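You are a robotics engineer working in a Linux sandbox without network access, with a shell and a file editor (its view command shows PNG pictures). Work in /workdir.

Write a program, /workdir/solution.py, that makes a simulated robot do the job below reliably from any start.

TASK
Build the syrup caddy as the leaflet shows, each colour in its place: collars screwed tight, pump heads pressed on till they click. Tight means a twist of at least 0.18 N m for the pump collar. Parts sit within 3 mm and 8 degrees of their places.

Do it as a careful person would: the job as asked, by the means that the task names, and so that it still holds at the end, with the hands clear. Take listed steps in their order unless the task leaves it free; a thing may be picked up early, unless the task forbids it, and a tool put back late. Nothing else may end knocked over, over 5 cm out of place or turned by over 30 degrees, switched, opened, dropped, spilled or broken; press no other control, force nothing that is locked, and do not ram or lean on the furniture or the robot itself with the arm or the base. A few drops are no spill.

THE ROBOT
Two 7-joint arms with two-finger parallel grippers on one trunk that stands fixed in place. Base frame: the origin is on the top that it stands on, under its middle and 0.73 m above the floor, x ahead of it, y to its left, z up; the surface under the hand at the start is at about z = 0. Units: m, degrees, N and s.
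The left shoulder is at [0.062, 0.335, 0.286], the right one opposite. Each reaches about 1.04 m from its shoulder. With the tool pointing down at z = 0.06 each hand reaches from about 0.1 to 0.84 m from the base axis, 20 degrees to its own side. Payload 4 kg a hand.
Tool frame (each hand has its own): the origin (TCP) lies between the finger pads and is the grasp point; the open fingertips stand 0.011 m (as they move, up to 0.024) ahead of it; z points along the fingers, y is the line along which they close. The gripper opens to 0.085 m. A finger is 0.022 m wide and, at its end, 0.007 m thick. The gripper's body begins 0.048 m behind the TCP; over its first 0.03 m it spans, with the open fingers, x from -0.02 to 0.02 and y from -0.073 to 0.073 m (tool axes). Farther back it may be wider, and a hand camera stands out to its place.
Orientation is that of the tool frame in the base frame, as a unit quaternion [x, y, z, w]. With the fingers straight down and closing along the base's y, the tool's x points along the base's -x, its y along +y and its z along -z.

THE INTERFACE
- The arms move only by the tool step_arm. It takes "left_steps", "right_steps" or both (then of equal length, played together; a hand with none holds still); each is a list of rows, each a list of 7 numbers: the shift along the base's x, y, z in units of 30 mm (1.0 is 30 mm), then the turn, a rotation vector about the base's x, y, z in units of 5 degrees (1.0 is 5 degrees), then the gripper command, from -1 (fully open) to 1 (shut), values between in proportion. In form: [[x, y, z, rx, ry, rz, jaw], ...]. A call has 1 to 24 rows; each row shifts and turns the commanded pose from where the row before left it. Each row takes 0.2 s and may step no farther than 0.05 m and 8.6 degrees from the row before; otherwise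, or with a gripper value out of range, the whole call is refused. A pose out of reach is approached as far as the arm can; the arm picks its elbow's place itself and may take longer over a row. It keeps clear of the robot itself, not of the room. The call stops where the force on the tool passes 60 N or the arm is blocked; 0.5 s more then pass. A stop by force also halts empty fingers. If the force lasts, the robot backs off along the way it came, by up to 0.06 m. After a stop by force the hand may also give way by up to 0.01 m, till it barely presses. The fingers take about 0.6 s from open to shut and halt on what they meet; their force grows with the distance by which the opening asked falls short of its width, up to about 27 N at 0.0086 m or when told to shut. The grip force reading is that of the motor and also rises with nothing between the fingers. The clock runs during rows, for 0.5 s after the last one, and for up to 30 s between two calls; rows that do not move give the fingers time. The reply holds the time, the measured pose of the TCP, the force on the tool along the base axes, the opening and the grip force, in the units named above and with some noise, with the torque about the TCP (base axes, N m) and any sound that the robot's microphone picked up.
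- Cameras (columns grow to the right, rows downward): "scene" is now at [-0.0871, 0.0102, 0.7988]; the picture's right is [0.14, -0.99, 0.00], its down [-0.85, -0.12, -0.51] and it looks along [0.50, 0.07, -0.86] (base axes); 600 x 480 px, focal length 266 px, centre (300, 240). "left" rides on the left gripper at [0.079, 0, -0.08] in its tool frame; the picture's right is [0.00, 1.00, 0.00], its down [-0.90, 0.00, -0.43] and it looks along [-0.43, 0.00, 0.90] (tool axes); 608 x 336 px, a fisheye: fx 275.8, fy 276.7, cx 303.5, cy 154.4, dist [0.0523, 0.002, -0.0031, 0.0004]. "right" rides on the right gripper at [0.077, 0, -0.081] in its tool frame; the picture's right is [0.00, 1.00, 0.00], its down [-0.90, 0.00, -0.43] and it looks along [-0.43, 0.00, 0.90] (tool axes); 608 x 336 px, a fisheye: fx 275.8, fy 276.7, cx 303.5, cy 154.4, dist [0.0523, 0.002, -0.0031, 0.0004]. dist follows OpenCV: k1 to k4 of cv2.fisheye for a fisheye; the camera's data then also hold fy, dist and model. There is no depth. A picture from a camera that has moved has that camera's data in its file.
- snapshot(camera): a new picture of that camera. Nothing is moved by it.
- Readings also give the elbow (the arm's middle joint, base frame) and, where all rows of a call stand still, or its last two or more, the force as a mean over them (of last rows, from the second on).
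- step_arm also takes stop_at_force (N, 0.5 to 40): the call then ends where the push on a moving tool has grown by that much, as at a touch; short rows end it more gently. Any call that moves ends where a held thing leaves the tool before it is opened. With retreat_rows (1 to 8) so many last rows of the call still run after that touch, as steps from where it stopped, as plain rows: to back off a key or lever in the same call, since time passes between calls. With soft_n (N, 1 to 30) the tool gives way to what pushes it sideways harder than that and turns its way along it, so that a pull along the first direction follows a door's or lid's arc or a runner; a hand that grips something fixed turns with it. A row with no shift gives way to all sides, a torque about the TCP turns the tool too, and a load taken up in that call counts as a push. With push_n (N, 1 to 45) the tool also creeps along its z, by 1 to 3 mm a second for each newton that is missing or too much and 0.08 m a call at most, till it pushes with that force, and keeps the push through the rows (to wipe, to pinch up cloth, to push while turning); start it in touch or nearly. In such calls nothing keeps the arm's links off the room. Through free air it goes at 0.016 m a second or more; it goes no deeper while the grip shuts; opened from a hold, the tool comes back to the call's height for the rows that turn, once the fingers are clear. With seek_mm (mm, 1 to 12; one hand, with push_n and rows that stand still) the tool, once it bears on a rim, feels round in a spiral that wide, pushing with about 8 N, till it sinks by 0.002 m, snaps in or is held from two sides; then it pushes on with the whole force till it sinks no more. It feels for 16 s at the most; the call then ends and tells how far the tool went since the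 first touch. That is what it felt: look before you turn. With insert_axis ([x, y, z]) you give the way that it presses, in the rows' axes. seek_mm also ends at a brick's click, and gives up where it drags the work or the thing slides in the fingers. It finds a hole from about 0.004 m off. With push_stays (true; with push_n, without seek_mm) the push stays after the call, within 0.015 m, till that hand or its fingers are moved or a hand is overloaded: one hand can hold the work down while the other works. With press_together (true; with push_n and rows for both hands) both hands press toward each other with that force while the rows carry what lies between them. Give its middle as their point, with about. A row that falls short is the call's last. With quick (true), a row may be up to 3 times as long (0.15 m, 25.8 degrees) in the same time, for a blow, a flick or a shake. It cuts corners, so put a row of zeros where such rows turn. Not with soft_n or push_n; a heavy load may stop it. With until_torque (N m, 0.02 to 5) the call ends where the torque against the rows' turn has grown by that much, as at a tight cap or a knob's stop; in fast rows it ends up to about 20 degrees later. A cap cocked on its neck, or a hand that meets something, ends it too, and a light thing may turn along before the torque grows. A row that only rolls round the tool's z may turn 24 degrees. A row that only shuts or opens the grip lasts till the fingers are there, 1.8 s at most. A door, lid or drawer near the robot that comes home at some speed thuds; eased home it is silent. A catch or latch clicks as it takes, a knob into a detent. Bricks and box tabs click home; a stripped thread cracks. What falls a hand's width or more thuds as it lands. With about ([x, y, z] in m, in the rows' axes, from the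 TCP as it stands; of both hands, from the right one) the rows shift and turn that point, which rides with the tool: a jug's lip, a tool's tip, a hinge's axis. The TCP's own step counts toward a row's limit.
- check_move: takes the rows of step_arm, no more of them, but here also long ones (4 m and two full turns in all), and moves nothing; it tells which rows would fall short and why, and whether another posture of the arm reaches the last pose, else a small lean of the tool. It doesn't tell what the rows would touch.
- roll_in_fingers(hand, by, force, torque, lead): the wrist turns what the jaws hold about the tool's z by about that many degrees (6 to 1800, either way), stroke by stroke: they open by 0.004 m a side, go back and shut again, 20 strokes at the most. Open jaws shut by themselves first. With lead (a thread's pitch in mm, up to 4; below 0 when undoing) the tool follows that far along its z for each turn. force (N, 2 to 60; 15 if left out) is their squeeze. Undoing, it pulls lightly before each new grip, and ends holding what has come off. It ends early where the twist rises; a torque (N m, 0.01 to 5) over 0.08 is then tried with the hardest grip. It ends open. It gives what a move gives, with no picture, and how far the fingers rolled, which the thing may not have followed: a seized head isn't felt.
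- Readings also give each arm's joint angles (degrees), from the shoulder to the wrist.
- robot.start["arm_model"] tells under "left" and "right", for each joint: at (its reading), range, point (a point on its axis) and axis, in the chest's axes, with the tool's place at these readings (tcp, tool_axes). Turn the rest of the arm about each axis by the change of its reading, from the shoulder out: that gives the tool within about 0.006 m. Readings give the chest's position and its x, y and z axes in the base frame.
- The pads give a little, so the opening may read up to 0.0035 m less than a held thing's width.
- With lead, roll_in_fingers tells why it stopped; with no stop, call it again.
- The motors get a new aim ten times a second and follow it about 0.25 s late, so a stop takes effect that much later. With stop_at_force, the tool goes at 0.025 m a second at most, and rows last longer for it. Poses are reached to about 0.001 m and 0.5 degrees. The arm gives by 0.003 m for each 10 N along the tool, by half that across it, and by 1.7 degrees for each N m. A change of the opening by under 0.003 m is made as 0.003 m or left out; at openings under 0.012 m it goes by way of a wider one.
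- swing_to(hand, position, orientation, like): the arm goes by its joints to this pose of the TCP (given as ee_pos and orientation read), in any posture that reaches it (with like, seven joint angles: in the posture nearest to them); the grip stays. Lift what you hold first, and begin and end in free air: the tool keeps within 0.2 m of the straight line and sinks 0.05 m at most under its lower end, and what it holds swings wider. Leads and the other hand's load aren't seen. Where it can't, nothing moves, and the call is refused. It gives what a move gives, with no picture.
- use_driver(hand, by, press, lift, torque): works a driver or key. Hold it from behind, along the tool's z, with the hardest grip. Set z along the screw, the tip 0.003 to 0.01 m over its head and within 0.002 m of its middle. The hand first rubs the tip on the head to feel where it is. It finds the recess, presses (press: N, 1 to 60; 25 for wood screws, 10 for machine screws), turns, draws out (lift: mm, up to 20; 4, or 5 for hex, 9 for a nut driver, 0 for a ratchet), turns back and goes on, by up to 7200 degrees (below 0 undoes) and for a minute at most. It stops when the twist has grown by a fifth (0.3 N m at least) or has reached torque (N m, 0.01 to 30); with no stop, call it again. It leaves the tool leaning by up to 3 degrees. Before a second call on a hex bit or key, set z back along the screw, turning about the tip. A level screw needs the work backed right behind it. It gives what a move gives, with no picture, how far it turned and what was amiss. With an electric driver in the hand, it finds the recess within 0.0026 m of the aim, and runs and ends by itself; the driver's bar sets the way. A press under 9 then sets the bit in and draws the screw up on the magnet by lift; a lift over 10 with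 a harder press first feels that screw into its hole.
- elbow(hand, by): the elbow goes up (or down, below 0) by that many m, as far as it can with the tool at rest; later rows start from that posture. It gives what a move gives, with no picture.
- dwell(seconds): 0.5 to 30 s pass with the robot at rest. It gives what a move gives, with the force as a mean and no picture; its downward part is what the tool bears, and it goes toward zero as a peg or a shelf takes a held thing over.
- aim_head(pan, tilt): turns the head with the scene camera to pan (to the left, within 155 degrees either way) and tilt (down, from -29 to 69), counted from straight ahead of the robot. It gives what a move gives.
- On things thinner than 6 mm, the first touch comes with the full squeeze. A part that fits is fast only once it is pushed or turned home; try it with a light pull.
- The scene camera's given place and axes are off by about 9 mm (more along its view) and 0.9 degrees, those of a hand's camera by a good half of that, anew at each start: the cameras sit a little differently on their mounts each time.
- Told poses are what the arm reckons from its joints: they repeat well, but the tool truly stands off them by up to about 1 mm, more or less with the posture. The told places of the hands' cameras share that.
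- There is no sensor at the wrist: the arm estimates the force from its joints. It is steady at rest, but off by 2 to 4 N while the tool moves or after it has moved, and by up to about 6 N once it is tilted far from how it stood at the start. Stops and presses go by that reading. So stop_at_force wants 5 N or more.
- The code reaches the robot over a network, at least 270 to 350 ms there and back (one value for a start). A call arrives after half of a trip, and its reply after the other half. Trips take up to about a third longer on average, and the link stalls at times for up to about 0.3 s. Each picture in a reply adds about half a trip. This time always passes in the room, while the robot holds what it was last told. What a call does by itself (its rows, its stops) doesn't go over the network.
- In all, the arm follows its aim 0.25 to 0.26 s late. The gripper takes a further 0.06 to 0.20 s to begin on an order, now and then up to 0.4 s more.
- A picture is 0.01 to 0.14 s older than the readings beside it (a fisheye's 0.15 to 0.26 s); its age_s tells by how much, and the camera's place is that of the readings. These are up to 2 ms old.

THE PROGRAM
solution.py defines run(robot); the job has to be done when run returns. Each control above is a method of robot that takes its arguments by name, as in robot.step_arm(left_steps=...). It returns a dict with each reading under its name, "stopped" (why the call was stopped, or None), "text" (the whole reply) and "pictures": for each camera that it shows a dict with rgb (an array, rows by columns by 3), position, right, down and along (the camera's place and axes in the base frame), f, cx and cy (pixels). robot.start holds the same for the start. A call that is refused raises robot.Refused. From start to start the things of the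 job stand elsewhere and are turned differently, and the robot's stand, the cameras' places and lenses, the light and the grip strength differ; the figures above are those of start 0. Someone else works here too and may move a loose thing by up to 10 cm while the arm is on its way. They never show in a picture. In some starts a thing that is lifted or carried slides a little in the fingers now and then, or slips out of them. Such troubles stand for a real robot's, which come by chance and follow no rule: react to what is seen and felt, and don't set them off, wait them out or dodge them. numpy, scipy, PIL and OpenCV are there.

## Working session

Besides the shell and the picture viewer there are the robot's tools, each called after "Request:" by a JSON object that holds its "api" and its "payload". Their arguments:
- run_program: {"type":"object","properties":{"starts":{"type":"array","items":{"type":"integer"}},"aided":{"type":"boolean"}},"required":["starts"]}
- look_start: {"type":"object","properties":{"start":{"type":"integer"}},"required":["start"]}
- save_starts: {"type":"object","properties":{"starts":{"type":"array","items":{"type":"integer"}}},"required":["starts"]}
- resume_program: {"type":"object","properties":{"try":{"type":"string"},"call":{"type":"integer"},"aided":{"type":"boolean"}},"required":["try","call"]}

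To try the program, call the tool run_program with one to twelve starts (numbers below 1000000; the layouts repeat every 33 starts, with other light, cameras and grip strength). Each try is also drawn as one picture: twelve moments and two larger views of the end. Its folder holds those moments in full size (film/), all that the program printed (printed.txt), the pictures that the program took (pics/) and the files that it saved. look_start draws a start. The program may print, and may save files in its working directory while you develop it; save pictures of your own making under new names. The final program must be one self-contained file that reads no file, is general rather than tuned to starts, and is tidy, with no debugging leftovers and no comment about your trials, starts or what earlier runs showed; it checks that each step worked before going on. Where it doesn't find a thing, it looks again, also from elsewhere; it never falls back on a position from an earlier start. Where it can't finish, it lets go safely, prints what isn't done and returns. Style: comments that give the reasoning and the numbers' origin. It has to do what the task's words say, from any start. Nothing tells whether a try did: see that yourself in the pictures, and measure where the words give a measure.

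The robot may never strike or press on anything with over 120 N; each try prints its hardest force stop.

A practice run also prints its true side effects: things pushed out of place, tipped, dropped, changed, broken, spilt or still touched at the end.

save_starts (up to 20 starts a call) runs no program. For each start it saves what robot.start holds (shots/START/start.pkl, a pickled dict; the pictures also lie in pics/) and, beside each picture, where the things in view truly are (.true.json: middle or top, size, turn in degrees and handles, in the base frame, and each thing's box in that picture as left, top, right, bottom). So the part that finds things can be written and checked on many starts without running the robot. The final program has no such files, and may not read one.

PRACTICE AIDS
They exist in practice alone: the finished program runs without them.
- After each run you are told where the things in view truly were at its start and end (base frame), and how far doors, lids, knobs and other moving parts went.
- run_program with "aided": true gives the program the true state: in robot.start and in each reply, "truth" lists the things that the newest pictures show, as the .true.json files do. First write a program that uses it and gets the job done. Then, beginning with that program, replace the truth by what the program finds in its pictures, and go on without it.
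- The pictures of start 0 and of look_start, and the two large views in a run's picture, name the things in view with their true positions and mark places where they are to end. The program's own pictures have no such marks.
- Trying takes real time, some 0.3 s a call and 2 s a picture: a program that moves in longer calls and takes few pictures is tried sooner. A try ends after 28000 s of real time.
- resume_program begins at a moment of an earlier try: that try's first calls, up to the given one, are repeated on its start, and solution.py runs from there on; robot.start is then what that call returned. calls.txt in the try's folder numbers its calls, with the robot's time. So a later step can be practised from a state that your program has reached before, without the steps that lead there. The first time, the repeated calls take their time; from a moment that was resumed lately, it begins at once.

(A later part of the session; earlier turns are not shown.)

```bash
cd /workdir; cat src/p6*.py
```

```text
# ---------------------------------------------------------------------------------- choosing grasps

BACK = 0.05     # the hand comes in and leaves along its fingers over this distance
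GAP = 0.014     # it opens this much wider than the part

STEEPEST = {'bottle': 32, 'pump': 90, 'collar': 47, 'head': 20, 'plate': 61}  # most lean of the hand that builds it in

# Where the pads can hold each kind: height on its axis (mm), width there (mm), turns about the axis, leans away
# from the axis, how far the fingertips reach past that place (mm), and a cost for being less firm. Where a
# frame follows, its z stands in for the axis: a head that is hemmed in can be had by its spout or by its ends.
# A fallen plate is only 4 mm high, so the fingertips are planned to stop short of it and to feel their way on.
SQUARE, ROUND, ANY_LEAN = range(0, 360, 90), range(0, 360, 15), range(0, 181, 15)
GRIPS = {
    'bottle': [(74, 54, SQUARE, (0, 10, 20, 30, 45), 23, 0.0), (74, 54, SQUARE, (0, 10, 20, 30, 45), 10, 1.0),
               (56, 54, SQUARE, (40, 50, 60, 75, 90), 14, 0.2), (28, 50, SQUARE, (75, 90, 105, 120, 135, 180), 14, 0.4),
               (97, 27.5, ROUND, (0, 10, 20, 30), 5, 1.5), (101, 27.5, ROUND, (40, 50, 60), 5, 2.5)],
    'pump': [(114, 12, ROUND, (0, 15, 30), 10, 0.0), (116, 12, ROUND, (45, 60, 75), 5, 0.2),
             (82, 20, ROUND, (90, 110, 130), 6, 0.4)],
    'collar': [(12, 36, ROUND, (0, 15, 30), 8, 0.0),
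               (11, 36, ROUND, (0, 20, 35, 45, 60, 90, 120, 140, 160, 180), 2, 0.6)],
    'head': [(17, 28, ROUND, (0, 15, 30), 11, 0.0), (17, 28, ROUND, (0, 20, 35, 50, 70, 90, 110, 130), 4, 0.8),
             (6, 21.5, ROUND, (180, 160), 4, 0.3), (0, 21.5, ROUND, (90, 105, 120, 140), 6, 0.5),
             (0, 5.5, (0, 180), ANY_LEAN, 2, 2.0, shift(0.028, 0, 0.017) @ turn('x', 90)),
             (17, 7, (0, 180), ANY_LEAN, 3, 3.0, shift(0.028)),
             (0, 23, (0, 180), ANY_LEAN, 4, 2.0, shift(z=0.0115) @ turn('x', 90))],
    'plate': [(26, 46, (90, 270), (0, 20, 25, 30, 35, 42, 50, 60), 8, 0.0), (28, 4, (0, 180), (0, 30), 10, 0.5),
              (10, 46, (90, 270), (90,), -1, 1.2), (18, 46, (90, 270), (90,), -1, 1.0),
              (18, 46, (90, 270), (70, 110), -5, 2.0), (18, 46, (90, 270), (50, 130), -9, 2.5),
              (10, 46, (90, 270), (140, 160, 180), 8, 1.0),
              *[(0, 36, (90, 270), leans, bite, cost, shift(z=0.018) @ turn('y', 90))
                for leans, bite, cost in (((90,), -1, 1.5), ((70, 110), -5, 2.5), ((50, 130), -9, 3.0),
                                          ((0, 25, 155, 180), 0, 2.0))]],
}


@dataclass(eq=False)
class Grasp:
    pose: np.ndarray    # of the tool, in the part's frame
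    width: float
    cost: float = 0.0
    style: tuple = ()   # grasps of one style are alike but for the part's symmetry
    feel: float = 0.0   # how far the fingertips go on from there, unless they touch


def pinches(part):
    """More rows like those of GRIPS: wherever a line along one of the part's axes leaves it squarely at both ends."""
    points, normals = skin_of(part.kind)
    for frame in (turn('z', 90), shift(), turn('x', 90)):
        way, middles = frame[:3, 1], []
        for point in points - 2 * MM * unit(normals):
            line = point + np.outer(np.arange(-70, 70, 0.25) * MM, way)
            ends = line[part.distance(line) < 0.1 * MM][[0, -1]]
            middle, width = ends.mean(0), round(norm(ends[1] - ends[0]) / MM)
            square = part.distance(ends + np.outer((-3 * MM, 3 * MM), way)).min() > 2.8 * MM
            if square and width < 60 and all(norm(middle - other) > part.reach / 4 for other in middles):
                middles.append(middle)
                for bite, cost in ((6, 3), (2, 4)):
                    lever = norm(middle - part.middle) / 0.02       # far from its middle, the part may swing
                    yield 0, width, (0, 180), ANY_LEAN, bite, cost + lever, shift(*middle) @ frame


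@functools.cache
def grasps_of(kind, anyhow=False):
    """All grasps in which only the pads touch the part; with `anyhow`, also those that just serve to fish it out."""
    part, grasps = Thing(kind, pose=shift()), []
    rows = GRIPS[kind] + list(pinches(part) if anyhow else ())
    for row, (height, width, turns, leans, bite, cost, *frame) in enumerate(rows):
        shut, opened = hand_balls(width * MM), hand_balls(width * MM + GAP)
        fingertip = shut[:PAD_BALLS, 2].max() + 3 * MM
        for yaw, lean in itertools.product(turns, sorted({way * lean % 360 for lean in leans for way in (1, -1)})):
            pose = tool_pose(0, 0, height * MM, yaw, lean) @ shift(z=bite * MM - fingertip)
            pose = frame[0] @ pose if frame else pose
            gaps = [part.distance(carry(pose, balls[:, :3])) - balls[:, 3] for balls in (shut, opened)]
            if gaps[0][:PAD_BALLS].min() > -MM and gaps[0][PAD_BALLS:].min() > 0 and gaps[1].min() > 3 * MM:
                # A spout that points aside hides behind a finger, and from 45 degrees on the finger brushes it.
                aside = np.sin(np.radians(yaw)) ** 2 * (kind == 'head')
                awkward = 0.6 * aside + 1.5 * (aside > 0.4 and height > 13)
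                awkward += kind == 'pump' and 280 < lean < 320      # pointing away from the camera, it hides too
                style = row, lean, yaw % (360 // SYMMETRY[kind])
                grasps.append(Grasp(pose, width * MM, cost + awkward, style, (6 - bite) * MM * (bite < 0)))
    return grasps


def spins(pose, count):
    return np.array([pose @ turn('z', 360 * k / count) for k in range(count)])


def ball_gap(a, b):
    return (norm(a[:, None, :3] - b[None, :, :3]) - a[:, None, 3] - b[None, :, 3]).min()


class Planner:
    """Rates the ways to take a part and to get rid of it again. Costs are about 1 for each thing that is awkward."""

    def __init__(self, world, arms):
        self.world, self.arms = world, arms
        self.failed = []    # tool poses at which something went wrong
        self.bold = False   # whether to plan without a reserve, as nothing was found with it

    def rate(self, arm, part, tools, widths, measured=False):
        """The cost of coming to each tool pose with the part between the fingers; infinite where it can't be done.

        Plans keep 3 mm and 6 degrees in reserve, most of which may be used up once the part has been measured.
        """
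        least, least_room = (0.5 * MM, 2) if measured or self.bold or arm.held is part else (3 * MM, 6)
        joints, room = arm.chain.solve(tools)
        tilt = 180 - tilt_of(tools)
        costs = np.full(len(tools), np.inf)
        obstacles = [thing for thing in self.world.things if thing is not part] + arm.other.parked
        for width in set(widths):
            rows = np.flatnonzero((widths == width) & (room > least_room) & (tilt < 80))
            gaps = np.full(len(tools), 0.05)
            shut, opened = hand_balls(width), hand_balls(width + GAP)
            below = (part.corners[:, 2].max() if part.kind in ('bottle', 'pump') else 0.03)
            stops = [(0, 0, shut), (0, 0, opened), (0.4, 0, opened), (1, 0, opened), (1, 0.4, opened), (1, 1, opened),
                     (0, 0.15, shut), (0, 0.4, shut), (0, 1, shut)]
            for back, up, balls in stops:
                if not len(rows):
                    break
                poses = tools[rows] @ shift(z=-back * BACK)
                lift = (self.world.skyline(part) + (0.02 if back else below - 0.01) - poses[:, 2, 3]).clip(0)
                poses = moved(poses, np.outer(up * lift, UP))
                there, spare = arm.chain.solve(poses)
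                room[rows] = np.where(np.abs(there - joints[rows]).max(1) < 1.4, np.minimum(room[rows], spare), -90)
                everything = np.concatenate([carry_balls(poses, balls), arm.chain.balls(there)[1]], 1)
                gaps[rows] = np.minimum(gaps[rows], self.world.clearance(everything, obstacles))
                rows = rows[(gaps[rows] > least) & (room[rows] > least_room)]
            costs[rows] = ((tilt / 35) ** 2 + 1.5 * ramp(gaps, 9 * MM, 3 * MM) ** 2 + 0.3 * ramp(gaps, 0.03, 0.0)
                           + ramp(room, 25, 5) ** 2 + 0.1 * np.abs(joints - arm.joints).max(1))[rows]
        for pose in self.failed:
            costs += 1.5 * (norm(tools[:, :3, 3] - pose[:3, 3]) < 0.02) * (np.abs(tools - pose).max((1, 2)) < 0.4)
        return costs

    def picks(self, arm, part, pose, anyhow=False):
        """For each style, the best grasp of the part at that pose, with its cost."""
        grasps, best = grasps_of(part.kind, anyhow), {}
        costs = self.rate(arm, part, pose @ np.array([grasp.pose for grasp in grasps]),
                          np.array([grasp.width for grasp in grasps]))
        for cost, grasp in sorted(zip(costs, grasps), key=lambda rated: rated[0]):
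            if np.isfinite(cost):
                best.setdefault(grasp.style, (cost + grasp.cost, grasp))
        return list(best.values())

    def places(self, arm, part, grasps, poses):
        """For each grasp, the cost of the best of these poses for the part, and that pose."""
        tools = poses[None] @ np.array([grasp.pose for grasp in grasps]).reshape(-1, 1, 4, 4)
        widths = np.repeat([grasp.width for grasp in grasps], len(poses))
        costs = self.rate(arm, part, tools.reshape(-1, 4, 4), widths).reshape(len(grasps), len(poses))
        return [(row.min(), poses[row.argmin()]) for row in costs]

    def direct(self, arm, part, grasps):
        """For each grasp, the cost of building the part in with it and the pose that the part then takes."""
        goals = spins(self.world.caddy.pose @ part.seat, SYMMETRY[part.kind])
        steepest = STEEPEST[part.kind] + 5 * (arm.held is part)
        return [(cost if 180 - tilt_of(grasp.pose) <= steepest else np.inf, pose)
                for grasp, (cost, pose) in zip(grasps, self.places(arm, part, grasps, goals))]

    def onward(self, part, pose):
        """The least cost of taking the part from a pose straight to its place."""
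        costs = [np.inf]
        for arm in self.arms:
            picks = self.picks(arm, part, pose)
            if picks:
                ends = self.direct(arm, part, [grasp for _, grasp in picks])
                costs += [first + second for (first, _), (second, _) in zip(picks, ends)]
        return min(costs)

    def stages(self, part):
        """Where the part can wait upright for a new grasp: in an empty holder, or on a free spot in the middle."""
        if part.kind in HOLDERS:
            return [spins(foot, SYMMETRY[part.kind]) for foot in self.world.empty_holders(part)]
        return [spins(shift(*spot), 12) for spot in self.free_spots(part)]

    def free_spots(self, part):
        """A few level spots on the top that are far from everything else."""
        spots = grid(np.arange(0.15, 0.5, 0.02), np.arange(-0.3, 0.31, 0.02), [0.0]).reshape(-1, 3)
        floor = self.world.floor_at(spots[:, None] + Prism(0, 0, 100).corners)
        space = np.min([thing.distance(spots + 0.02 * UP) for thing in self.world.things if thing is not part], 0)
        worth = np.where((np.ptp(floor, axis=1) == 0) & (space > 0.05),
                         space.clip(None, 0.08) * 3 - norm(spots - (0.25, 0, 0)), -9)
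        chosen = []
        while len(chosen) < 4 and worth.max() > -9:
            best = worth.argmax()
            chosen.append(spots[best] + floor[best, 0] * UP)
            worth[norm(spots - spots[best]) < 0.07] = -9
        return chosen

    def to_be_rid(self, arm):
        """A tool pose for leaving the held part on a free spot in any way: the one from which it falls least."""
        part, load = arm.held, arm.load()
        turned = np.array([tool_pose(0, 0, 0, yaw, pitch) for yaw in range(0, 360, 30) for pitch in range(-60, 61, 15)])
        balls, corners = carry_balls(turned, load), carry(turned @ inverse(arm.grasp), part.corners)
        heights = 4 * MM - (balls[..., 2] - balls[..., 3]).min(1)
        falls = heights + corners[..., 2].mean(1)
        spots = self.free_spots(part)
        tools = np.concatenate([moved(turned, spot + np.outer(heights, UP)) for spot in spots] or [turned])
        costs = self.rate(arm, part, tools, np.full(len(tools), arm.width)) + np.resize(falls, len(tools)) / (5 * MM)
        if costs.min() == np.inf:
            raise Trouble(f'there is no place to leave the {part}')
        return tools[costs.argmin()]

    def staged(self, arm, part, grasps, known):
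        """For each grasp, the cost of getting the part to its place by way of a stage, and its pose on that stage."""
        best = [(np.inf, None)] * len(grasps)
        for number, poses in enumerate(self.stages(part)):
            ends = self.places(arm, part, grasps, poses)
            if min(cost for cost, _ in ends) < np.inf:
                if number not in known:
                    known[number] = self.onward(part, poses[0])
                best = [min(old, (cost + known[number] + 1.5 + 0.2 * number, pose), key=lambda end: end[0])
                        for old, (cost, pose) in zip(best, ends)]
        return best

    def cleared(self, arm, part, grasps):
        """For each grasp, the cost of laying the part in the open, where more grasps reach it, and its pose there."""
        poses = []
        for spot, (up, _) in itertools.product(self.free_spots(part)[:2], RESTS[part.kind]):
            rest = resting(up) @ shift(*-part.middle)
            rest = moved(rest, -carry(rest, part.corners)[:, 2].min() * UP)
            poses += [shift(*spot) @ turn('z', yaw) @ rest
                      for yaw in range(0, 360, 30) if norm((spot - part.centre)[:2]) > 0.03]
        return [(cost + 15, pose) for cost, pose in self.places(arm, part, grasps, np.array(poses))] if poses else []

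    def handed(self, arm, part, grasps):
        """For each grasp, the cost of passing the part to the other hand, and the grasp that it can take it with."""
        takes = [grasp for grasp in grasps_of(part.kind) if 180 - tilt_of(grasp.pose) <= STEEPEST[part.kind]]
        styles = {grasp.style: grasp for grasp in takes}
        ends = dict(zip(styles, (cost for cost, _ in self.direct(arm.other, part, list(styles.values())))))
        takes.sort(key=lambda take: take.cost + min(ends[take.style], 4))

        def sweep(grasp):
            """The fingers as they shut, and as they come in open."""
            shut, opened = (hand_balls(width)[:FINGER_BALLS] for width in (grasp.width, grasp.width + GAP))
            poses = np.array([grasp.pose @ shift(z=-back) for back in (0, 0.01, 0.025)])
            return carry_balls(grasp.pose[None], shut)[0], carry_balls(poses, opened).reshape(-1, 4)

        found = []
        for give in grasps:
            holding, leaving = sweep(give)
            best = (np.inf, None)
            for take in takes:
                cost = 4 + take.cost + min(ends[take.style], 4)
                if cost >= best[0]:
                    break
                if angle_between(give.pose[:3, 2], take.pose[:3, 2]) > 85:
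                    taking, coming = sweep(take)
                    gap = min(ball_gap(holding, np.r_[taking, coming]), ball_gap(taking, leaving))
                    if gap > MM:
                        best = min(best, (cost + ramp(gap, 4 * MM, MM), take), key=lambda end: end[0])
            found.append(best)
        return found

    def best(self, part, choices, afresh=False):
        """Of (arm, cost so far, grasp) choices, the cheapest (arm, grasp, way on, target); plain ways come first."""
        known, plans = {}, []
        ways = (('build', self.direct, 3.5), ('stage', functools.partial(self.staged, known=known), 10),
                ('pass', self.handed, 20), ('clear', self.cleared, 0))
        for way, ends_of, good_enough in ways[1:2] if afresh else ways:
            for arm in self.arms:
                own = sorted(((cost, grasp) for who, cost, grasp in choices if who is arm), key=lambda rated: rated[0])
                own = own if way == 'build' else own[:16]
                if own:
                    ends = ends_of(arm, part, [grasp for _, grasp in own])
                    plans += [(first + second, arm, grasp, way, target)
                              for (first, grasp), (second, target) in zip(own, ends)]
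            plan = min(plans, key=lambda plan: plan[0], default=(np.inf,))
            if plan[0] < good_enough:
                break
        if not np.isfinite(plan[0]):
            raise NoWay(f'no way was found to get the {part} to its place')
        return plan[1:]

    def to_pick(self, part):
        """The arm and the grasp to take the part with. The last resort is any grasp that gets it out of where it is."""
        try:
            choices = [(arm, *rated) for arm in self.arms for rated in self.picks(arm, part, part.pose)]
            return self.best(part, choices)[:2]
        except NoWay:
            choices = [(arm, *rated) for arm in self.arms if self.bold
                       for rated in self.picks(arm, part, part.pose, True)]
            if not choices:
                raise
            return min(choices, key=lambda choice: choice[1])[::2]

    def can_take(self, part, without=None):
        """Whether a grasp with the usual reserve gets the part on its way, if need be with another thing gone."""
        world, things, bold = self.world, self.world.things, self.bold
        world.things, self.bold = [thing for thing in things if thing is not without], False
        try:
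            return bool(self.to_pick(part))
        except NoWay:
            return False
        finally:
            world.things, self.bold = things, bold

    def in_the_way(self, part, loose):
        """The loose part to set aside first, if any: it lies over this one's place, or keeps the hands from it."""
        there, above = part.placed(self.world.caddy.pose @ part.seat), grid([0], [0], np.arange(0, 0.1, 5 * MM))[0, 0]
        hemmed_in = self.bold and not self.can_take(part)
        for other in sorted(loose, key=lambda other: other.distance(part.centre)):
            over = there.distance(carry(other.pose, skin_of(other.kind)[0])[:, None] - above).min() < MM
            beside = hemmed_in and norm(other.centre - part.centre) < 0.2       # the hand and its camera span that
            if (over or beside and self.can_take(part, other)) and self.can_take(other):
                return other
        return None

    def to_go_on(self, arm, afresh=False):
        """The way on with the held part and its target; `afresh` asks for a stage, to get a new grasp."""
        return self.best(arm.held, [(arm, 0.0, Grasp(arm.grasp, arm.width))], afresh)[2:]

    def meeting(self, giver, take):
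        """A pose for the part in the air at which both arms are at ease and far from each other and from the room."""
        # With its hand level and drawn back, the left arm reaches 0.44 m to the side; the wall has to be well beyond.
        poses = np.tile(shift(*MIDDLE) @ shift(y=min(0, self.world.walls[1] - 0.52)), (3000, 1, 1))
        poses[:, :3, :3] = Rotation.random(len(poses), random_state=0).as_matrix()
        arms, ease, postures = (giver, giver.other), 0, []
        for arm, grasp in zip(arms, (giver.grasp, take.pose)):
            (near, room), (back, spare) = (arm.chain.solve(poses @ grasp @ shift(z=-by)) for by in (0, 1.5 * BACK))
            room, outward = np.minimum(room, spare), arm.side * (poses @ grasp)[:, 1, 2]
            ease = ease + np.where(room > 8, room.clip(None, 30) / 30 - outward, -99)
            postures.append(np.stack([near, back], 1))
        for k in np.argsort(-ease)[:40]:
            balls = [arm.chain.balls(joints[k])[1] for arm, joints in zip(arms, postures)]
            clear = self.world.clearance(np.concatenate(balls), self.world.things).min()
            if ease[k] > -50 and ball_gap(balls[0][0], balls[1][0]) > 0.05 and clear > 0.03:
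                return poses[k]
        raise Trouble('the hands have no place to meet')
```

```bash
cd /workdir; cat src/p7*.py | sed -n 1,330p
```

```text
# ----------------------------------------------------------------------------------------- the job

# The left hand's survey poses (x, y, z, yaw, pitch); the right hand takes their mirror images. They cover its
# half of the top from several sides, and most of them show the leaflet, whose print the calibration feeds on.
SURVEY = [(0.42, 0.06, 0.24, -10, 22), (0.40, 0.10, 0.27, 0, 0), (0.33, 0.03, 0.23, -15, -12),
          (0.42, 0.29, 0.30, 10, 0), (0.45, 0.00, 0.26, 55, 10), (0.33, 0.22, 0.29, 95, 0),
          (0.36, 0.30, 0.29, 170, 0), (0.30, 0.08, 0.27, -170, 0), (0.42, 0.20, 0.27, -65, 5)]

# How far each kind goes into or over its counterpart (mm), and how far above that it stops for a picture:
# high enough for the camera to see past it.
DEPTH = {'bottle': 32, 'pump': 96, 'collar': 46, 'head': 10, 'plate': 9}
HOVER = {'bottle': 15, 'pump': 15, 'collar': 35, 'head': 35, 'plate': 20}
# The push that it gets (N), and how far above its place it may stop (mm): its own weight then takes it home.
PUSH = {'bottle': 15, 'pump': 8, 'collar': 8, 'head': 20, 'plate': 8}
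SHORT = {'bottle': 15, 'pump': 15, 'collar': 4, 'head': 7, 'plate': 3.5}
UNSEEN = 7 * MM         # a slide along the fingers up to this long looks much like none
THREAD = 9 * MM         # three turns of 3 mm
LOOSE = {'collar': THREAD, 'head': 6 * MM}      # how much higher these sit till they are made fast
TIGHT = 0.28            # N m: the 0.18 that is asked for and a margin for the wrist's estimate

# Slack of a held part along the tool's axes. One picture tells depth and lean poorly, and the grasp tells them well.
AS_GRASPED = (1.5, 1, 0.7, 1, 1.5, 4)
SLID = (3, 0.7, 4, 1.5, 10, 8)      # the pads leave a part free in their own plane,
ROCKED = (3, 1.5, 4, 4, 8, 6)       # and a bottle can also rock on its round shoulder


def nearest_alike(kind, pose, former):
    """Of the poses that the part's symmetry makes alike, the one nearest to a former pose."""
    between = pose[:3, :3].T @ former[:3, :3]
    angle = np.degrees(np.arctan2(between[1, 0] - between[0, 1], between[0, 0] + between[1, 1]))
    step = 360 / SYMMETRY[kind] if SYMMETRY[kind] < 24 else 0.01
    return pose @ turn('z', step * round(angle / step))


class Job:
    def __init__(self, robot):
        self.world, readings = World(), dict(robot.start)
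        self.arms = left, right = [Arm(name, robot, readings, self.world) for name in ('left', 'right')]
        left.other, right.other = right, left
        self.planner = Planner(self.world, self.arms)
        self.parts = []
        # The robot's own fixed parts: the two shoulder columns and the scene camera's pole between them.
        self.world.things += [rod(arm.chain.shoulder * (1, 1, 0), arm.chain.shoulder, 100) for arm in self.arms]
        self.world.things.append(rod(np.zeros(3), np.array([-0.06, 0, 0.9]), 100))

    # ------------------------------------------------------------------------------------ finding

    def survey(self, arm, aside=0):
        """Takes a picture from each survey pose, turned `aside` by so many degrees."""
        arm.other.rest()
        arm.rise()
        views = []
        for x, y, z, yaw, pitch in SURVEY:
            with contextlib.suppress(Barred):
                arm.travel(arm.raised(tool_pose(x, y * arm.side, z, yaw * arm.side + aside, pitch)))
                views.append(self.look(arm))
        return views

    def study_leaflet(self):
        """Calibrates the cameras and reads the leaflet; if that fails, it tries again from other sides."""
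        for aside in (0, 20, -20):
            try:
                self.world.read_leaflet(np.concatenate([calibrate(self.survey(arm, aside)) for arm in self.arms]))
                return
            except Trouble as trouble:
                print(f'Looking again: {trouble}.')
        raise Trouble("the leaflet can't be read")

    def learn_room(self):
        world = self.world
        self.study_leaflet()
        world.map_room()
        world.caddy = Thing('caddy', 'metal')
        self.parts = [Thing(kind, {'pump': 'white', 'collar': 'black'}.get(kind, colour), seat=seat_of(kind, place))
                      for kind in SEATS for place, colour in enumerate(world.order)]
        # The big things come first, so that it is known what they hide.
        by_size = 'bottle', 'pump', 'head', 'plate', 'collar'
        for thing in [world.caddy] + sorted(self.parts, key=lambda part: by_size.index(part.kind)):
            thing.sure = self.recognise(thing) > 0.45
            if thing.pose is not None and in_holder(thing, thing.pose):
                world.things.append(Thing(HOLDERS[thing.kind], 'grey', upright(thing.pose)))

    def recognise(self, thing, anyhow=False, near=None):
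        """Gives the thing the pose that best fits the pictures since it last moved; returns how well it fits."""
        world = self.world
        if thing in world.things:
            world.things.remove(thing)
        views = world.views[thing.since:]
        found = [world.find_caddy(thing, views) if thing is world.caddy
                 else world.find_part(thing, views, anyhow, near)]
        if thing.pose is not None and thing is not world.caddy:
            # A part that has slipped may have dropped back into its holder, or into its place.
            feet = world.empty_holders(thing) + [moved(world.caddy.pose @ thing.seat, LOOSE.get(thing.kind, 0.0) * UP)]
            found += [world.fit_standing(thing, foot, views)
                      for foot in feet if norm((foot - thing.pose)[:2, 3]) < 0.06]
            found.append(world.doubted(thing, *world.refit(thing, views), views))
        pose, share = max(found, key=lambda one: one[1])
        if pose is not None:
            self.place(thing, pose)
            world.things.append(thing)
        return share

    def place(self, thing, pose):
        """Notes a new pose. What is built into the caddy goes with it."""
        if thing is self.world.caddy and thing.pose is not None:
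            for part in self.parts:
                if part.built:
                    part.pose = pose @ inverse(thing.pose) @ part.pose
        thing.pose = pose

    def lose(self, thing):
        thing.sure, thing.since = False, len(self.world.views)

    def is_gone(self, part, view):
        """Whether a picture plainly shows the part's place, but not its colour there. A pump is too thin to tell."""
        inside = [part.middle + out * (part.corners - part.middle) for out in (0.5, 0.85)]
        probes = carry(part.pose, np.concatenate(inside))
        pixels = view.project(probes)
        shown = (view.read(view.clear, pixels) > 0) & ~self.world.screens(part).hide(probes, view.eye)
        in_plain_view = part.kind != 'pump' and norm(part.centre - view.eye) < 0.35 and shown.mean() > 0.7
        return in_plain_view and view.read(view.mask(part.colour), pixels[shown]).mean() < 15

    def look(self, arm):
        """Takes a picture, and notes loose parts that are no longer where it should show them."""
        view = arm.look()
        if arm.held is not None:
            view.cover(arm.held)
        for part in self.loose():
            if view.number > part.found + 2 and self.is_gone(part, view):
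                part.sure, part.since = False, view.number
        return view

    def holder_of(self, part):
        return next((arm for arm in self.arms if arm.held is part), None)

    def loose(self):
        """The parts that are known to wait somewhere on the top."""
        return [part for part in self.parts if part.sure and not part.built and not self.holder_of(part)]

    def lookers(self, y):
        """The arms to look with, the nearer first. An arm with a load looks itself rather than wait high up."""
        return [arm for arm in self.arms if arm.held is not None] or sorted(self.arms, key=lambda arm: -arm.side * y)

    def look_at(self, spot):
        """Three pictures of a spot from as different sides as can be reached."""
        world = self.world
        for arm in self.lookers(spot[1]):
            tools = np.array([tool_pose(0, 0, 0, yaw, pitch)
                              for yaw in range(0, 360, 20) for pitch in (-20, 0, 15, 30)])
            # This ray, in the tool's frame, passes well above the fingertips in the picture.
            eye, ray = np.array([0.079, 0, -0.08]), tools[:, :3, :3] @ np.array([-0.25, 0, 0.97])
            tools = moved(tools, spot - 0.22 * ray - carry(tools, eye[None])[:, 0])
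            tools = moved(tools, ray * ((arm.raised(tools) - tools)[:, 2, 3] / ray[:, 2])[:, None])
            joints, room = arm.chain.solve(tools)
            balls = np.concatenate([arm.chain.balls(joints)[1], carry_balls(tools, arm.load())], 1)
            obstacles = [thing for thing in world.things if thing is not arm.held] + arm.other.parked
            screens = Screens([thing for thing in world.things if thing.distance(spot) > 0.02])
            eyes = carry(tools, eye[None])[:, 0]
            worth = np.array([-9.0 if screens.hide(spot[None], one)[0] else -2 * norm(one - spot) for one in eyes])
            worth[(room < 5) | (world.clearance(balls, obstacles) < 0.02)] = -9
            if np.sum(worth > -9) < 3:
                continue
            arm.other.rest()
            arm.rise()
            earlier = [spot - view.eye for view in world.views[-3:] if norm(spot - view.eye) < 0.35] or [-UP]
            first = len(world.views)
            for _ in range(6):
                novelty = np.min([angle_between(ray, one) for one in earlier], 0).clip(None, 50) / 40
                best = np.argmax(worth + novelty - 0.1 * np.abs(joints - arm.joints).max(1))
                if worth[best] == -9 or len(world.views) == first + 3:
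                    break
                worth[best] = -9
                earlier.append(ray[best])
                with contextlib.suppress(Barred):
                    arm.travel(tools[best])
                    self.look(arm)
            return

    def find(self, thing):
        """Looks for a thing where it is thought to be, then all over the top, and last wherever it seems to be."""
        share, last = 0.0, None if thing.pose is None else thing.centre
        surveyors = self.lookers(0 if thing.pose is None else thing.pose[1, 3])
        for count, surveyor in enumerate([None, None, *surveyors, None]):
            if surveyor:
                self.survey(surveyor)
                self.recognise(thing)
            if thing.pose is not None:
                spot = thing.centre * (1, 1, 0) + min(thing.centre[2], 0.04) * UP
                self.look_at(spot)
                share = self.recognise(thing, True, last if count < 2 else None)
                if share > (0.3 if thing.kind == 'plate' else 0.4) and norm((thing.centre - spot)[:2]) < 0.08:
                    break
        thing.sure = share > 0.3
        if not thing.sure:
            raise Trouble(f"the {thing} can't be found")
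        thing.found, thing.built = len(self.world.views), thing.built and self.is_at_place(thing)

    def find_missing(self):
        for thing in [self.world.caddy] + self.parts:
            if not thing.sure:
                self.find(thing)

    def confirm(self, part, view):
        """Refines a part's pose with a close picture. False if it isn't there."""
        world = self.world
        screens = world.screens(part)
        if in_holder(part, part.pose):
            pose, _ = world.fit_standing(part, upright(part.pose), world.views[part.since:])
            # A plate that is gripped askew stays so, and one fit puts only some 5 degrees right.
            starts = [pose @ turn('z', by) for by in ((0, -9, 9) if part.kind == 'plate' else (0,))]
            pose, share = max((fit(part, start, [view], screens, (3, 3, 0.3, 0.5, 0.5, 4), (5, 3, 2, 2))
                               for start in starts), key=lambda one: one[1])
        else:
            seen, share = fit(part, part.pose, [view], screens, (5, 5, 1, 3, 3, 10))
            if share < 0.2 or norm(carry(seen, part.middle) - part.centre) > 10 * MM:
                return False
            views = world.views[part.since:]
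            pose, _ = max(world.fit_at(part, part.centre, views), world.refit(part, views), key=lambda one: one[1])
            # The other pictures settle how it rests; this one shares the hand's own error and settles where.
            pose, share = fit(part, pose, [view], screens, (3, 3, 0.3, 0.5, 0.5, 5), (3, 3, 2, 2))
        if share > 0.2:
            part.pose = nearest_alike(part.kind, pose, part.pose)
        return share > 0.2

    def measure_held(self, arm):
        """Takes a picture and finds from it how the part sits in the fingers, where it may have slid or swung."""
        part, view, bare = arm.held, arm.look(), Screens([])
        pose, share = fit(part, part.pose, [view], bare, AS_GRASPED, (8, 5, 3, 2, 2), arm.tool)
        slack = ROCKED if part.kind == 'bottle' else SLID
        other, better = search(part, part.pose, view, bare, slack, arm.tool)
        if better < 0.5 or share < 0.35:
            pads = shift(z=0.01)
            starts = [moved(arm.tool @ pads @ turn('y', swung) @ inverse(pads) @ inverse(arm.grasp), -slid * UP)
                      for slid in (0, 0.007, 0.014, 0.021) for swung in (-30, -16, -8, 0, 8, 16, 30)]
            others = [search(part, start, view, bare, slack, arm.tool, 2) for start in starts]
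            other, better = max([(other, better)] + others, key=lambda one: one[1])
        # Even on a part that hasn't moved the free fit gains up to 0.3, by drifting up to 5 mm along the line of sight.
        distance, angle = apart(nearest_alike(part.kind, other, pose), pose)
        # A plate that is held by its ends can stand askew between the pads, which shows from 4 degrees on.
        askew = part.kind == 'plate' and arm.width > 0.03 and angle_between(other[:3, 0], pose[:3, 0]) > 4
        gone = 0 < share < 0.15
        if better > max(share + 0.2, 0 if gone else 0.45) and (share < 0.3 or distance > UNSEEN or angle > 9 or askew):
            pose, share = other, better
        if part.kind == 'head' and share > 0.3 and arm.width > 15 * MM:     # a finger may have pushed the spout aside
            pose = turned_to_spout(part.placed(pose), [view], bare)
            pose, share = fit(part, pose, [view], bare, (0.3, 0.3, 0.3, 0.3, 0.3, 4), (3, 2), arm.tool)
        if share > 0.15:
            part.pose, arm.grasp = pose, inverse(pose) @ arm.tool
        view.cover(part)
        return view

    def measure_seat(self, part, view):
        """The pose that the part is to take, from a close picture of what it goes into or onto."""
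        world, caddy = self.world, self.world.caddy
        screens = world.screens(caddy, part)
        pose, share = fit(caddy, caddy.pose, [view], screens, (3, 3, 0.3, 0.1, 0.1, 1.5), (5, 3, 2, 1.5, 1.5))
        if share > 0.22 and norm((pose - caddy.pose)[:3, 3]) < 6 * MM:
            self.place(caddy, moved(pose, (caddy.pose - pose)[2, 3] * UP))      # it can only slide
        elif share and view.number > caddy.found + 3:   # if it has just been found, this picture shows too little of it
            self.lose(caddy)
            raise Trouble("the caddy isn't where it was")
        goal = caddy.pose @ part.seat
        # A bottle has a millimetre of play in its socket, and a pump as much in the neck: follow them upward.
        for kind in {'pump': ['bottle'], 'collar': ['bottle', 'pump'], 'head': ['collar', 'pump']}.get(part.kind, ()):
            below = self.part_at(kind, part)
            shown = Thing('stem', 'white') if kind == 'pump' else below
            start = moved(caddy.pose @ below.seat, (goal - caddy.pose @ part.seat)[:3, 3])
            pose, share = fit(shown, start, [view], world.screens(below, part), (1, 1, 0.3, 0.5, 0.5, 1), (3, 3, 2, 2))
            if share > 0.25:
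                goal[:2, 3] = carry(pose, shown.corners[-1, 2] * UP)[:2]
            elif kind == 'bottle' and part.kind == 'pump' and 0 < share < 0.2:
                below.built = False
                self.lose(below)
                raise Trouble(f"the {below} isn't in its socket")
        return goal

    def part_at(self, kind, neighbour):
        """The part of that kind that belongs to the same bottle."""
        return next(part for part in self.parts if part.kind == kind and part.seat[0, 3] == neighbour.seat[0, 3])

    # ----------------------------------------------------------------------------------- handling

    def fly_to(self, arm, tool):
        """Brings the hand to free air above a pose."""
        arm.other.rest()
        if norm((tool - arm.tool)[:2, 3]) > 0.01 or apart(tool, arm.tool)[1] > 10:
            arm.rise()
            arm.travel(arm.raised(tool))

    def come_over(self, arm, tool):
        """Brings the hand down to a pose from above, feeling for anything that isn't expected there."""
        self.fly_to(arm, tool)
        try:
            arm.go(tool, within=3 * MM, step=0.006, stop_at_force=12)
        except Touched:
            for part in self.loose():
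                if part.distance(arm.tool[:3, 3]) < 0.08:       # as far as the open fingers stand out
                    self.lose(part)
            raise

    def pick(self, part):
        for _ in range(6):
            self.find_missing()
            arm, grasp = self.planner.to_pick(part)
            planned = part.pose
            arm.make_ready(grasp.width + GAP)
            # Someone may have moved things meanwhile: look before going down among them, and again from near by.
            self.fly_to(arm, planned @ grasp.pose @ shift(z=-BACK))
            self.look(arm)
            if not all(other.sure for other in self.parts):
                continue
            self.planner.failed.append(planned @ grasp.pose)        # it stays on that list if the step doesn't work
            self.come_over(arm, planned @ grasp.pose @ shift(z=-BACK))
            view = self.look(arm)
            if not self.confirm(part, view):
                part.sure, part.since = False, view.number
                continue
            self.planner.failed.pop()
            part.sure, tool = True, part.pose @ grasp.pose
            if apart(part.pose, planned)[1] > 12 or not all(other.sure for other in self.parts) \
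                    or self.planner.rate(arm, part, tool[None], np.array([grasp.width]), measured=True)[0] == np.inf:
                continue
            for holder in self.world.things:
                if holder.kind == HOLDERS.get(part.kind) and norm((holder.pose - part.pose)[:3, 3]) < 0.01:
                    holder.pose = upright(part.pose)
            self.planner.failed.append(tool)
            self.lose(part)
            arm.go(tool @ shift(z=-BACK), within=1.5 * MM)
```

```bash
cd /workdir; cat src/p7*.py | sed -n 331,660p
```

```text
            self.take(arm, part, grasp, tool)
            self.planner.failed.pop()
            arm.rise(0.02)
            self.measure_held(arm)
            return arm
        raise Trouble(f"the {part} doesn't keep still for a grasp")

    def take(self, arm, part, grasp, tool):
        """Goes in along the fingers and shuts them. If that doesn't work, it comes out the same way."""
        start = arm.tool
        try:
            arm.go(tool, within=MM, step=0.004, stop_at_force=9)
            if grasp.feel:
                arm.grip(grasp.width + 7 * MM)
                arm.line(tool @ shift(z=grasp.feel), step=0.001, stop_at_force=5)
            arm.grip(0)
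            # The pads give by up to 3.5 mm. A bottle is 4 mm narrower below its shoulder, a slanting plate wider.
            least, most = {'bottle': (-8, 3), 'plate': (-4, 5)}.get(part.kind, (-4, 3))
            if not max(grasp.width + least * MM, MM) < arm.opening < grasp.width + most * MM:
                raise Trouble(f"the fingers didn't close on the {part} as they should")
        except Trouble:
            arm.grip(grasp.width + GAP)
            arm.go(start, within=10 * MM, step=0.015)
            raise
        # The pads have centred the part; along them it is still where it was seen.
        off = carry(inverse(tool), arm.tool[:3, 3]) * (1, 0, 1)
        arm.held, arm.grasp, arm.width = part, grasp.pose @ shift(*off), arm.opening
        arm.mishaps, arm.astray, part.sure = 0, False, True

    def let_go(self, arm):
        part, arm.held = arm.held, None
        self.lose(part)
        arm.grip(max(arm.width, 6 * MM) + GAP)
        arm.go(arm.tool @ shift(z=-BACK), within=5 * MM, step=0.015)
        part.sure = True

    def hover(self, arm, pose):
        """Brings the held part to a pose and returns a picture from there. If it has slid, that is put right first."""
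        for _ in range(3):
            self.come_over(arm, pose @ arm.grasp)
            view = self.measure_held(arm)
            distance, angle = apart(arm.held.pose, pose)
            if distance < 6 * MM and angle < 6:
                break
        return view

    def lower(self, arm, pose, depth, force):
        """Lowers the held part over the last `depth` to a pose, or till it touches."""
        tool = pose @ arm.grasp
        arm.go(moved(tool, (depth + 6 * MM) * UP), within=MM, step=0.006, stop_at_force=12)
        # A push on a chamfer shifts the part toward the hole, so the next one may get further.
        for _ in range(3):
            before = arm.tool[2, 3]
            stopped = arm.line(moved(tool, -3 * MM * UP), step=0.0025, stop_at_force=force)['stopped']
            if not stopped or before - arm.tool[2, 3] < MM or (arm.tool - tool)[2, 3] < 4 * MM:
                break

    def insert(self, arm, pose, building):
        """Puts the held part into or onto its counterpart and lets go. On a miss it feels round, then looks again."""
        part = arm.held
        depth, short = DEPTH[part.kind] * MM, SHORT[part.kind] * MM
        rest = THREAD * UP * (part.kind == 'collar')
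        for spiral in (4, 6):
            view = self.hover(arm, moved(pose, rest + (depth + HOVER[part.kind] * MM) * UP))
            if building:
                pose = nearest_alike(part.kind, self.measure_seat(part, view), pose)
            aim = moved(pose, rest)
            self.lower(arm, aim, depth, 6 if part.kind == 'head' else PUSH[part.kind])
            felt = False
            if part.kind == 'head' or (part.pose - aim)[2, 3] > short:
                reply = arm.feel_in(PUSH[part.kind], spiral)
                part.fast, felt = 'snap' in str(reply.get('heard')), 'sank' in (reply['stopped'] or '')
            # Where the hand felt it go in, the part may be as much lower as it can slide in the fingers unseen.
            if part.fast or (part.pose - aim)[2, 3] < short + UNSEEN * felt or part.kind == 'head' and self.sticks(arm):
                self.let_go(arm)
                part.pose = aim
                return
            arm.go(moved(aim @ arm.grasp, (depth + 8 * MM) * UP), within=10 * MM, step=0.006)
        arm.mishaps += 1
        if building:
            self.lose(self.world.caddy)
        raise Trouble(f"the {part} doesn't go in")

    def sticks(self, arm):
        """Whether a head that stopped high is on its stem all the same. If so, the bottle follows a short lift."""
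        start, lift = arm.tool, (DEPTH['head'] + 2) * MM * UP
        arm.go(moved(start, lift), within=2 * MM, step=0.003)
        view = arm.look()
        view.cover(arm.held)
        below = [self.part_at(kind, arm.held) for kind in ('bottle', 'collar')]
        screens = self.world.screens(arm.held, self.part_at('pump', arm.held), *below)
        stayed, rose = (sum(fit(part, moved(part.pose, by), [view], screens, (1, 1, 1, 1, 1, 1), (3, 3, 2, 2))[1]
                            for part in below) for by in (0 * lift, lift))
        if rose > stayed:
            arm.line(start, step=0.002, stop_at_force=8)
        return rose > stayed

    def press_head(self, arm, head):
        """Presses a head that sits loose on its stem with the shut fingertips, which can't slide as a grip does."""
        tools = spins(head.pose, 24) @ tool_pose(0, 0, 0.023 + 0.024)  # the head's height and the fingertips' reach
        tool = tools[self.planner.rate(arm, head, moved(tools, 0.01 * UP), np.zeros(len(tools))).argmin()]
        arm.make_ready(0)
        self.come_over(arm, moved(tool, 0.02 * UP))
        reply = arm.line(moved(tool, -0.014 * UP), step=0.002, stop_at_force=34)
        head.fast = 'snap' in str(reply.get('heard'))
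        # The snap may have gone unheard; but a head that bears this push at its place is on.
        head.fast |= bool(reply['stopped']) and (arm.tool - tool)[2, 3] < 2.5 * MM
        arm.go(moved(tool, BACK * UP), within=5 * MM, step=0.015)
        if not head.fast:
            raise Trouble(f"the {head} doesn't snap on")

    def tighten(self, arm, collar):
        """Rolls the collar down its thread till the wrist feels the twist."""
        tools = spins(collar.pose, 24) @ grasps_of('collar')[0].pose
        joints, room = arm.chain.solve(tools)
        tool = tools[np.argmin(np.abs(joints[:, 6]) + 9 * (room < 5))]      # each stroke turns the wrist by 120 degrees
        arm.make_ready(36 * MM + GAP)
        self.come_over(arm, tool @ shift(z=-BACK))
        view = self.look(arm)
        pose, share = fit(collar, collar.pose, [view], self.world.screens(collar), (2, 2, 1, 1, 1, 1), (5, 3, 2, 2))
        if share < 0.2:
            collar.sure = False
            raise Trouble("the collar isn't on its neck")
        tool[:2, 3] = pose[:2, 3]
        arm.go(tool @ shift(z=-BACK), within=MM)
        arm.go(tool, within=MM, step=0.004, stop_at_force=9)
        rolled = 0.0
        while rolled < 2200 and not collar.fast:
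            reply = arm.call('roll_in_fingers', hand=arm.name, by=1200, force=20, torque=TIGHT, lead=3)
            rolled, collar.fast = rolled + max(reply['fingers rolled'], 100), 'torque' in (reply['stopped'] or '')
        self.lose(collar)
        arm.go(arm.tool @ shift(z=-BACK), within=5 * MM, step=0.015)
        if not collar.fast:
            raise Trouble("the collar doesn't get tight")
        collar.pose, collar.sure = self.world.caddy.pose @ collar.seat, True

    def set_down(self, arm, pose):
        part = arm.held
        if in_holder(part, pose):
            self.insert(arm, pose, False)
        else:
            self.hover(arm, moved(pose, 0.03 * UP))
            self.lower(arm, pose, 4 * MM, 6)
            if (part.pose - pose)[2, 3] > 8 * MM:
                raise Trouble(f'something is in the way of the {part}')
            self.let_go(arm)
            part.pose = pose
        self.look(arm)

    def get_rid(self, arm):
        """Frees the hand: on a stage if that can be done, else by laying the part down however it is held."""
        part = arm.held
        try:
            arm.rise()
            if not arm.astray:
                self.measure_held(arm)
                self.set_down(arm, self.planner.to_go_on(arm, afresh=True)[1])
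        except Trouble as trouble:
            print(f'While freeing the hand: {trouble}.')
        if arm.held is not None:
            tool = self.planner.to_be_rid(arm)
            self.come_over(arm, moved(tool, 0.04 * UP))
            arm.line(moved(tool, -0.01 * UP), step=0.0025, stop_at_force=7)
            self.let_go(arm)
            part.sure = False

    def hand_over(self, giver, grasp):
        part, taker = giver.held, giver.other
        pose = self.planner.meeting(giver, grasp)
        taker.rest()
        giver.rise()
        giver.travel(pose @ giver.grasp)
        self.measure_held(giver)
        tool = part.pose @ grasp.pose
        taker.make_ready(grasp.width + GAP)
        taker.travel(tool @ shift(z=-1.5 * BACK))
        self.take(taker, part, grasp, tool)
        self.let_go(giver)
        giver.go(giver.tool @ shift(z=-0.5 * BACK), within=10 * MM)
        giver.rest()
        self.measure_held(taker)

    def is_at_place(self, part, high=0.0):
        """Whether the part is in or on its counterpart, or up to `high` above that.

        There it is held to a millimetre or so; the 5 mm and 10 degrees only allow for the pictures' error.
        """
        goal = self.world.caddy.pose @ part.seat
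        goal = moved(goal, np.clip((part.pose - goal)[2, 3], 0, high) * UP)
        distance, angle = apart(nearest_alike('collar' if part.kind == 'head' else part.kind, part.pose, goal), goal)
        return distance < 5 * MM and angle < 10 and not self.holder_of(part)

    def bring(self, part):
        """Takes the part and gets it to its place, if need be by way of a stage or of the other hand."""
        if not self.holder_of(part):
            # One that stands in a tube or stand has no better place to wait.
            others = [other for other in self.loose() if other is not part and not in_holder(other, other.pose)]
            other = self.planner.in_the_way(part, others)
            if other is not None:
                self.get_rid(self.pick(other))
        for _ in range(5):
            arm = self.holder_of(part) or self.pick(part)
            self.find_missing()
            way, target = self.planner.to_go_on(arm)
            if way == 'build':
                self.insert(arm, target, True)
                return arm
            (self.hand_over if way == 'pass' else self.set_down)(arm, target)
        raise Trouble(f"the {part} doesn't get to its place")

    def check(self, part, view):
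        """Measures a part that has been let go at its place."""
        before = self.world.caddy.pose
        self.measure_seat(part, view)
        if not part.built:      # it may have dragged the caddy along
            part.pose = self.world.caddy.pose @ inverse(before) @ part.pose
        if part.kind == 'head':
            part.pose = turned_to_spout(part, self.world.views[part.since:], self.world.screens(part))
        shown = Thing('pump', 'white', shape=part.shape[3:]) if part.kind == 'pump' else part
        pose, share = fit(shown, part.pose, [view], self.world.screens(part), (2, 2, 1, 2, 2, 6), (5, 3, 2, 2))
        # The fingers hide much of a collar or head. An empty slot has a plate's outline, but not its colour.
        seen = share > (0.25 if part.kind in LOOSE else 0.4) and not self.is_gone(part, view)
        if seen:
            part.pose = pose
        if not seen or not self.is_at_place(part, 0.0 if part.fast else LOOSE.get(part.kind, 0.0)):
            part.sure = False
            raise Trouble(f"the {part} doesn't seem to sit right")

    def aim_spout(self, arm, head):
        """Turns a head on its stem till the spout points over the slot."""
        goal = self.world.caddy.pose @ head.seat
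        goal[:3, 3] = head.pose[:3, 3]
        grasps = [grasp for grasp in grasps_of('head') if grasp.style[:2] == (0, 0)]
        tools, widths = np.array([grasp.pose for grasp in grasps]), np.array([grasp.width for grasp in grasps])
        costs = sum(self.planner.rate(arm, head, pose @ tools, widths) for pose in (head.pose, goal))
        grasp = grasps[np.argmin(costs + [grasp.cost for grasp in grasps])]
        arm.make_ready(grasp.width + GAP)
        self.come_over(arm, head.pose @ grasp.pose @ shift(z=-BACK))
        self.take(arm, head, grasp, head.pose @ grasp.pose)
        try:
            arm.go(goal @ grasp.pose)
        finally:
            self.let_go(arm)

    def build_in(self, part):
        """Goes on from wherever the part is now."""
        self.find_missing()
        arm = self.lookers(self.world.caddy.pose[1, 3])[0]
        if not self.is_at_place(part, LOOSE.get(part.kind, 0.0)):
            arm = self.bring(part)
            self.check(part, self.look(arm))
        part.fast &= self.is_at_place(part)
        if part.kind in LOOSE and not part.fast:
            (self.tighten if part.kind == 'collar' else self.press_head)(arm, part)
            self.check(part, self.look(arm))
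        if part.kind == 'head' and apart(part.pose, self.world.caddy.pose @ part.seat)[1] > 5:
            self.aim_spout(arm, part)
            self.check(part, self.look(arm))
            return
        part.built = True

    def review(self):
        """Looks at the finished caddy from three sides; a part that doesn't show at its place counts as not built."""
        world, first = self.world, len(self.world.views)
        self.look_at(world.caddy.pose[:3, 3] + 0.07 * UP)
        views = world.views[first:]
        for part in self.parts if views else ():
            if part.kind != 'pump':     # little shows of a pump, but its head sits on it
                share = max(fit(part, part.pose, [view], world.screens(part), (3, 3, 1, 1, 1, 3), (5, 3, 2, 2))[1]
                            for view in views)
                # A part's colour mostly overlaps its silhouette by over 0.1, and an empty place by 0.03 at most.
                overlap = world.patches(part, part.centre, views).overlap(part.pose[None])[0]
                if share < 0.15 or part.colour in COLOURS and overlap < 0.04:
                    part.built, part.sure, part.since = False, False, first
                elif part.kind == 'head':
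                    part.pose = turned_to_spout(part, views, world.screens(part))
                    part.built = apart(part.pose, world.caddy.pose @ part.seat)[1] < 7

    def build(self):
        """The leaflet's steps in their order. Within a step the order is free, so a part that is hemmed in can wait."""
        self.learn_room()
        # The middle comes last: while its slot is empty, a plate can pass through it from one arm to the other.
        queue = [self.parts[first + place] for first in range(0, len(self.parts), 3) for place in (2, 0, 1)]
        tries, reviewed = dict.fromkeys(queue, 0), False
        while not (reviewed and all(part.built for part in queue)):
            waiting = [part for part in queue if not part.built]
            part = waiting[0] if waiting else None
            if part is not None:
                tries[part] += 1
            try:
                for arm in self.arms:
                    if arm.held is not None and (arm.held is not part or arm.mishaps > 1 or arm.astray):
                        self.get_rid(arm)
                if part is None:
                    reviewed = True
                    self.review()
                else:
                    self.build_in(part)
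            except Trouble as trouble:
                print(f'Trying again: {trouble}.')
                for arm in self.arms:
                    arm.mishaps += 1
                if isinstance(trouble, NoWay) and part is not None and not self.holder_of(part):
                    queue.sort(key=lambda other: (list(SEATS).index(other.kind), other is part))
                    part.sure, self.planner.bold = False, tries[part] > 1
            if part is not None and not part.built and tries[part] > 9:
                raise Trouble(f"the {part} couldn't be built in")
            self.planner.bold &= part is not None and not part.built

    def clear_hands(self):
        for arm in sorted(self.arms, key=lambda arm: arm.held is None):
            try:
                if arm.held is not None:
                    self.get_rid(arm)
                arm.rest()
            except Trouble as trouble:
                print(f'While clearing the hands: {trouble}.')


def run(robot):
    job = Job(robot)
    try:
        job.build()
        print('The caddy is built.')
    except Trouble as trouble:
        missing = [f"{part.kind} ({job.part_at('bottle', part).colour})" for part in job.parts if not part.built]
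        print(f'Stopped: {trouble}. Not done:', ', '.join(missing) or 'the whole job')
    finally:
        job.clear_hands()
```

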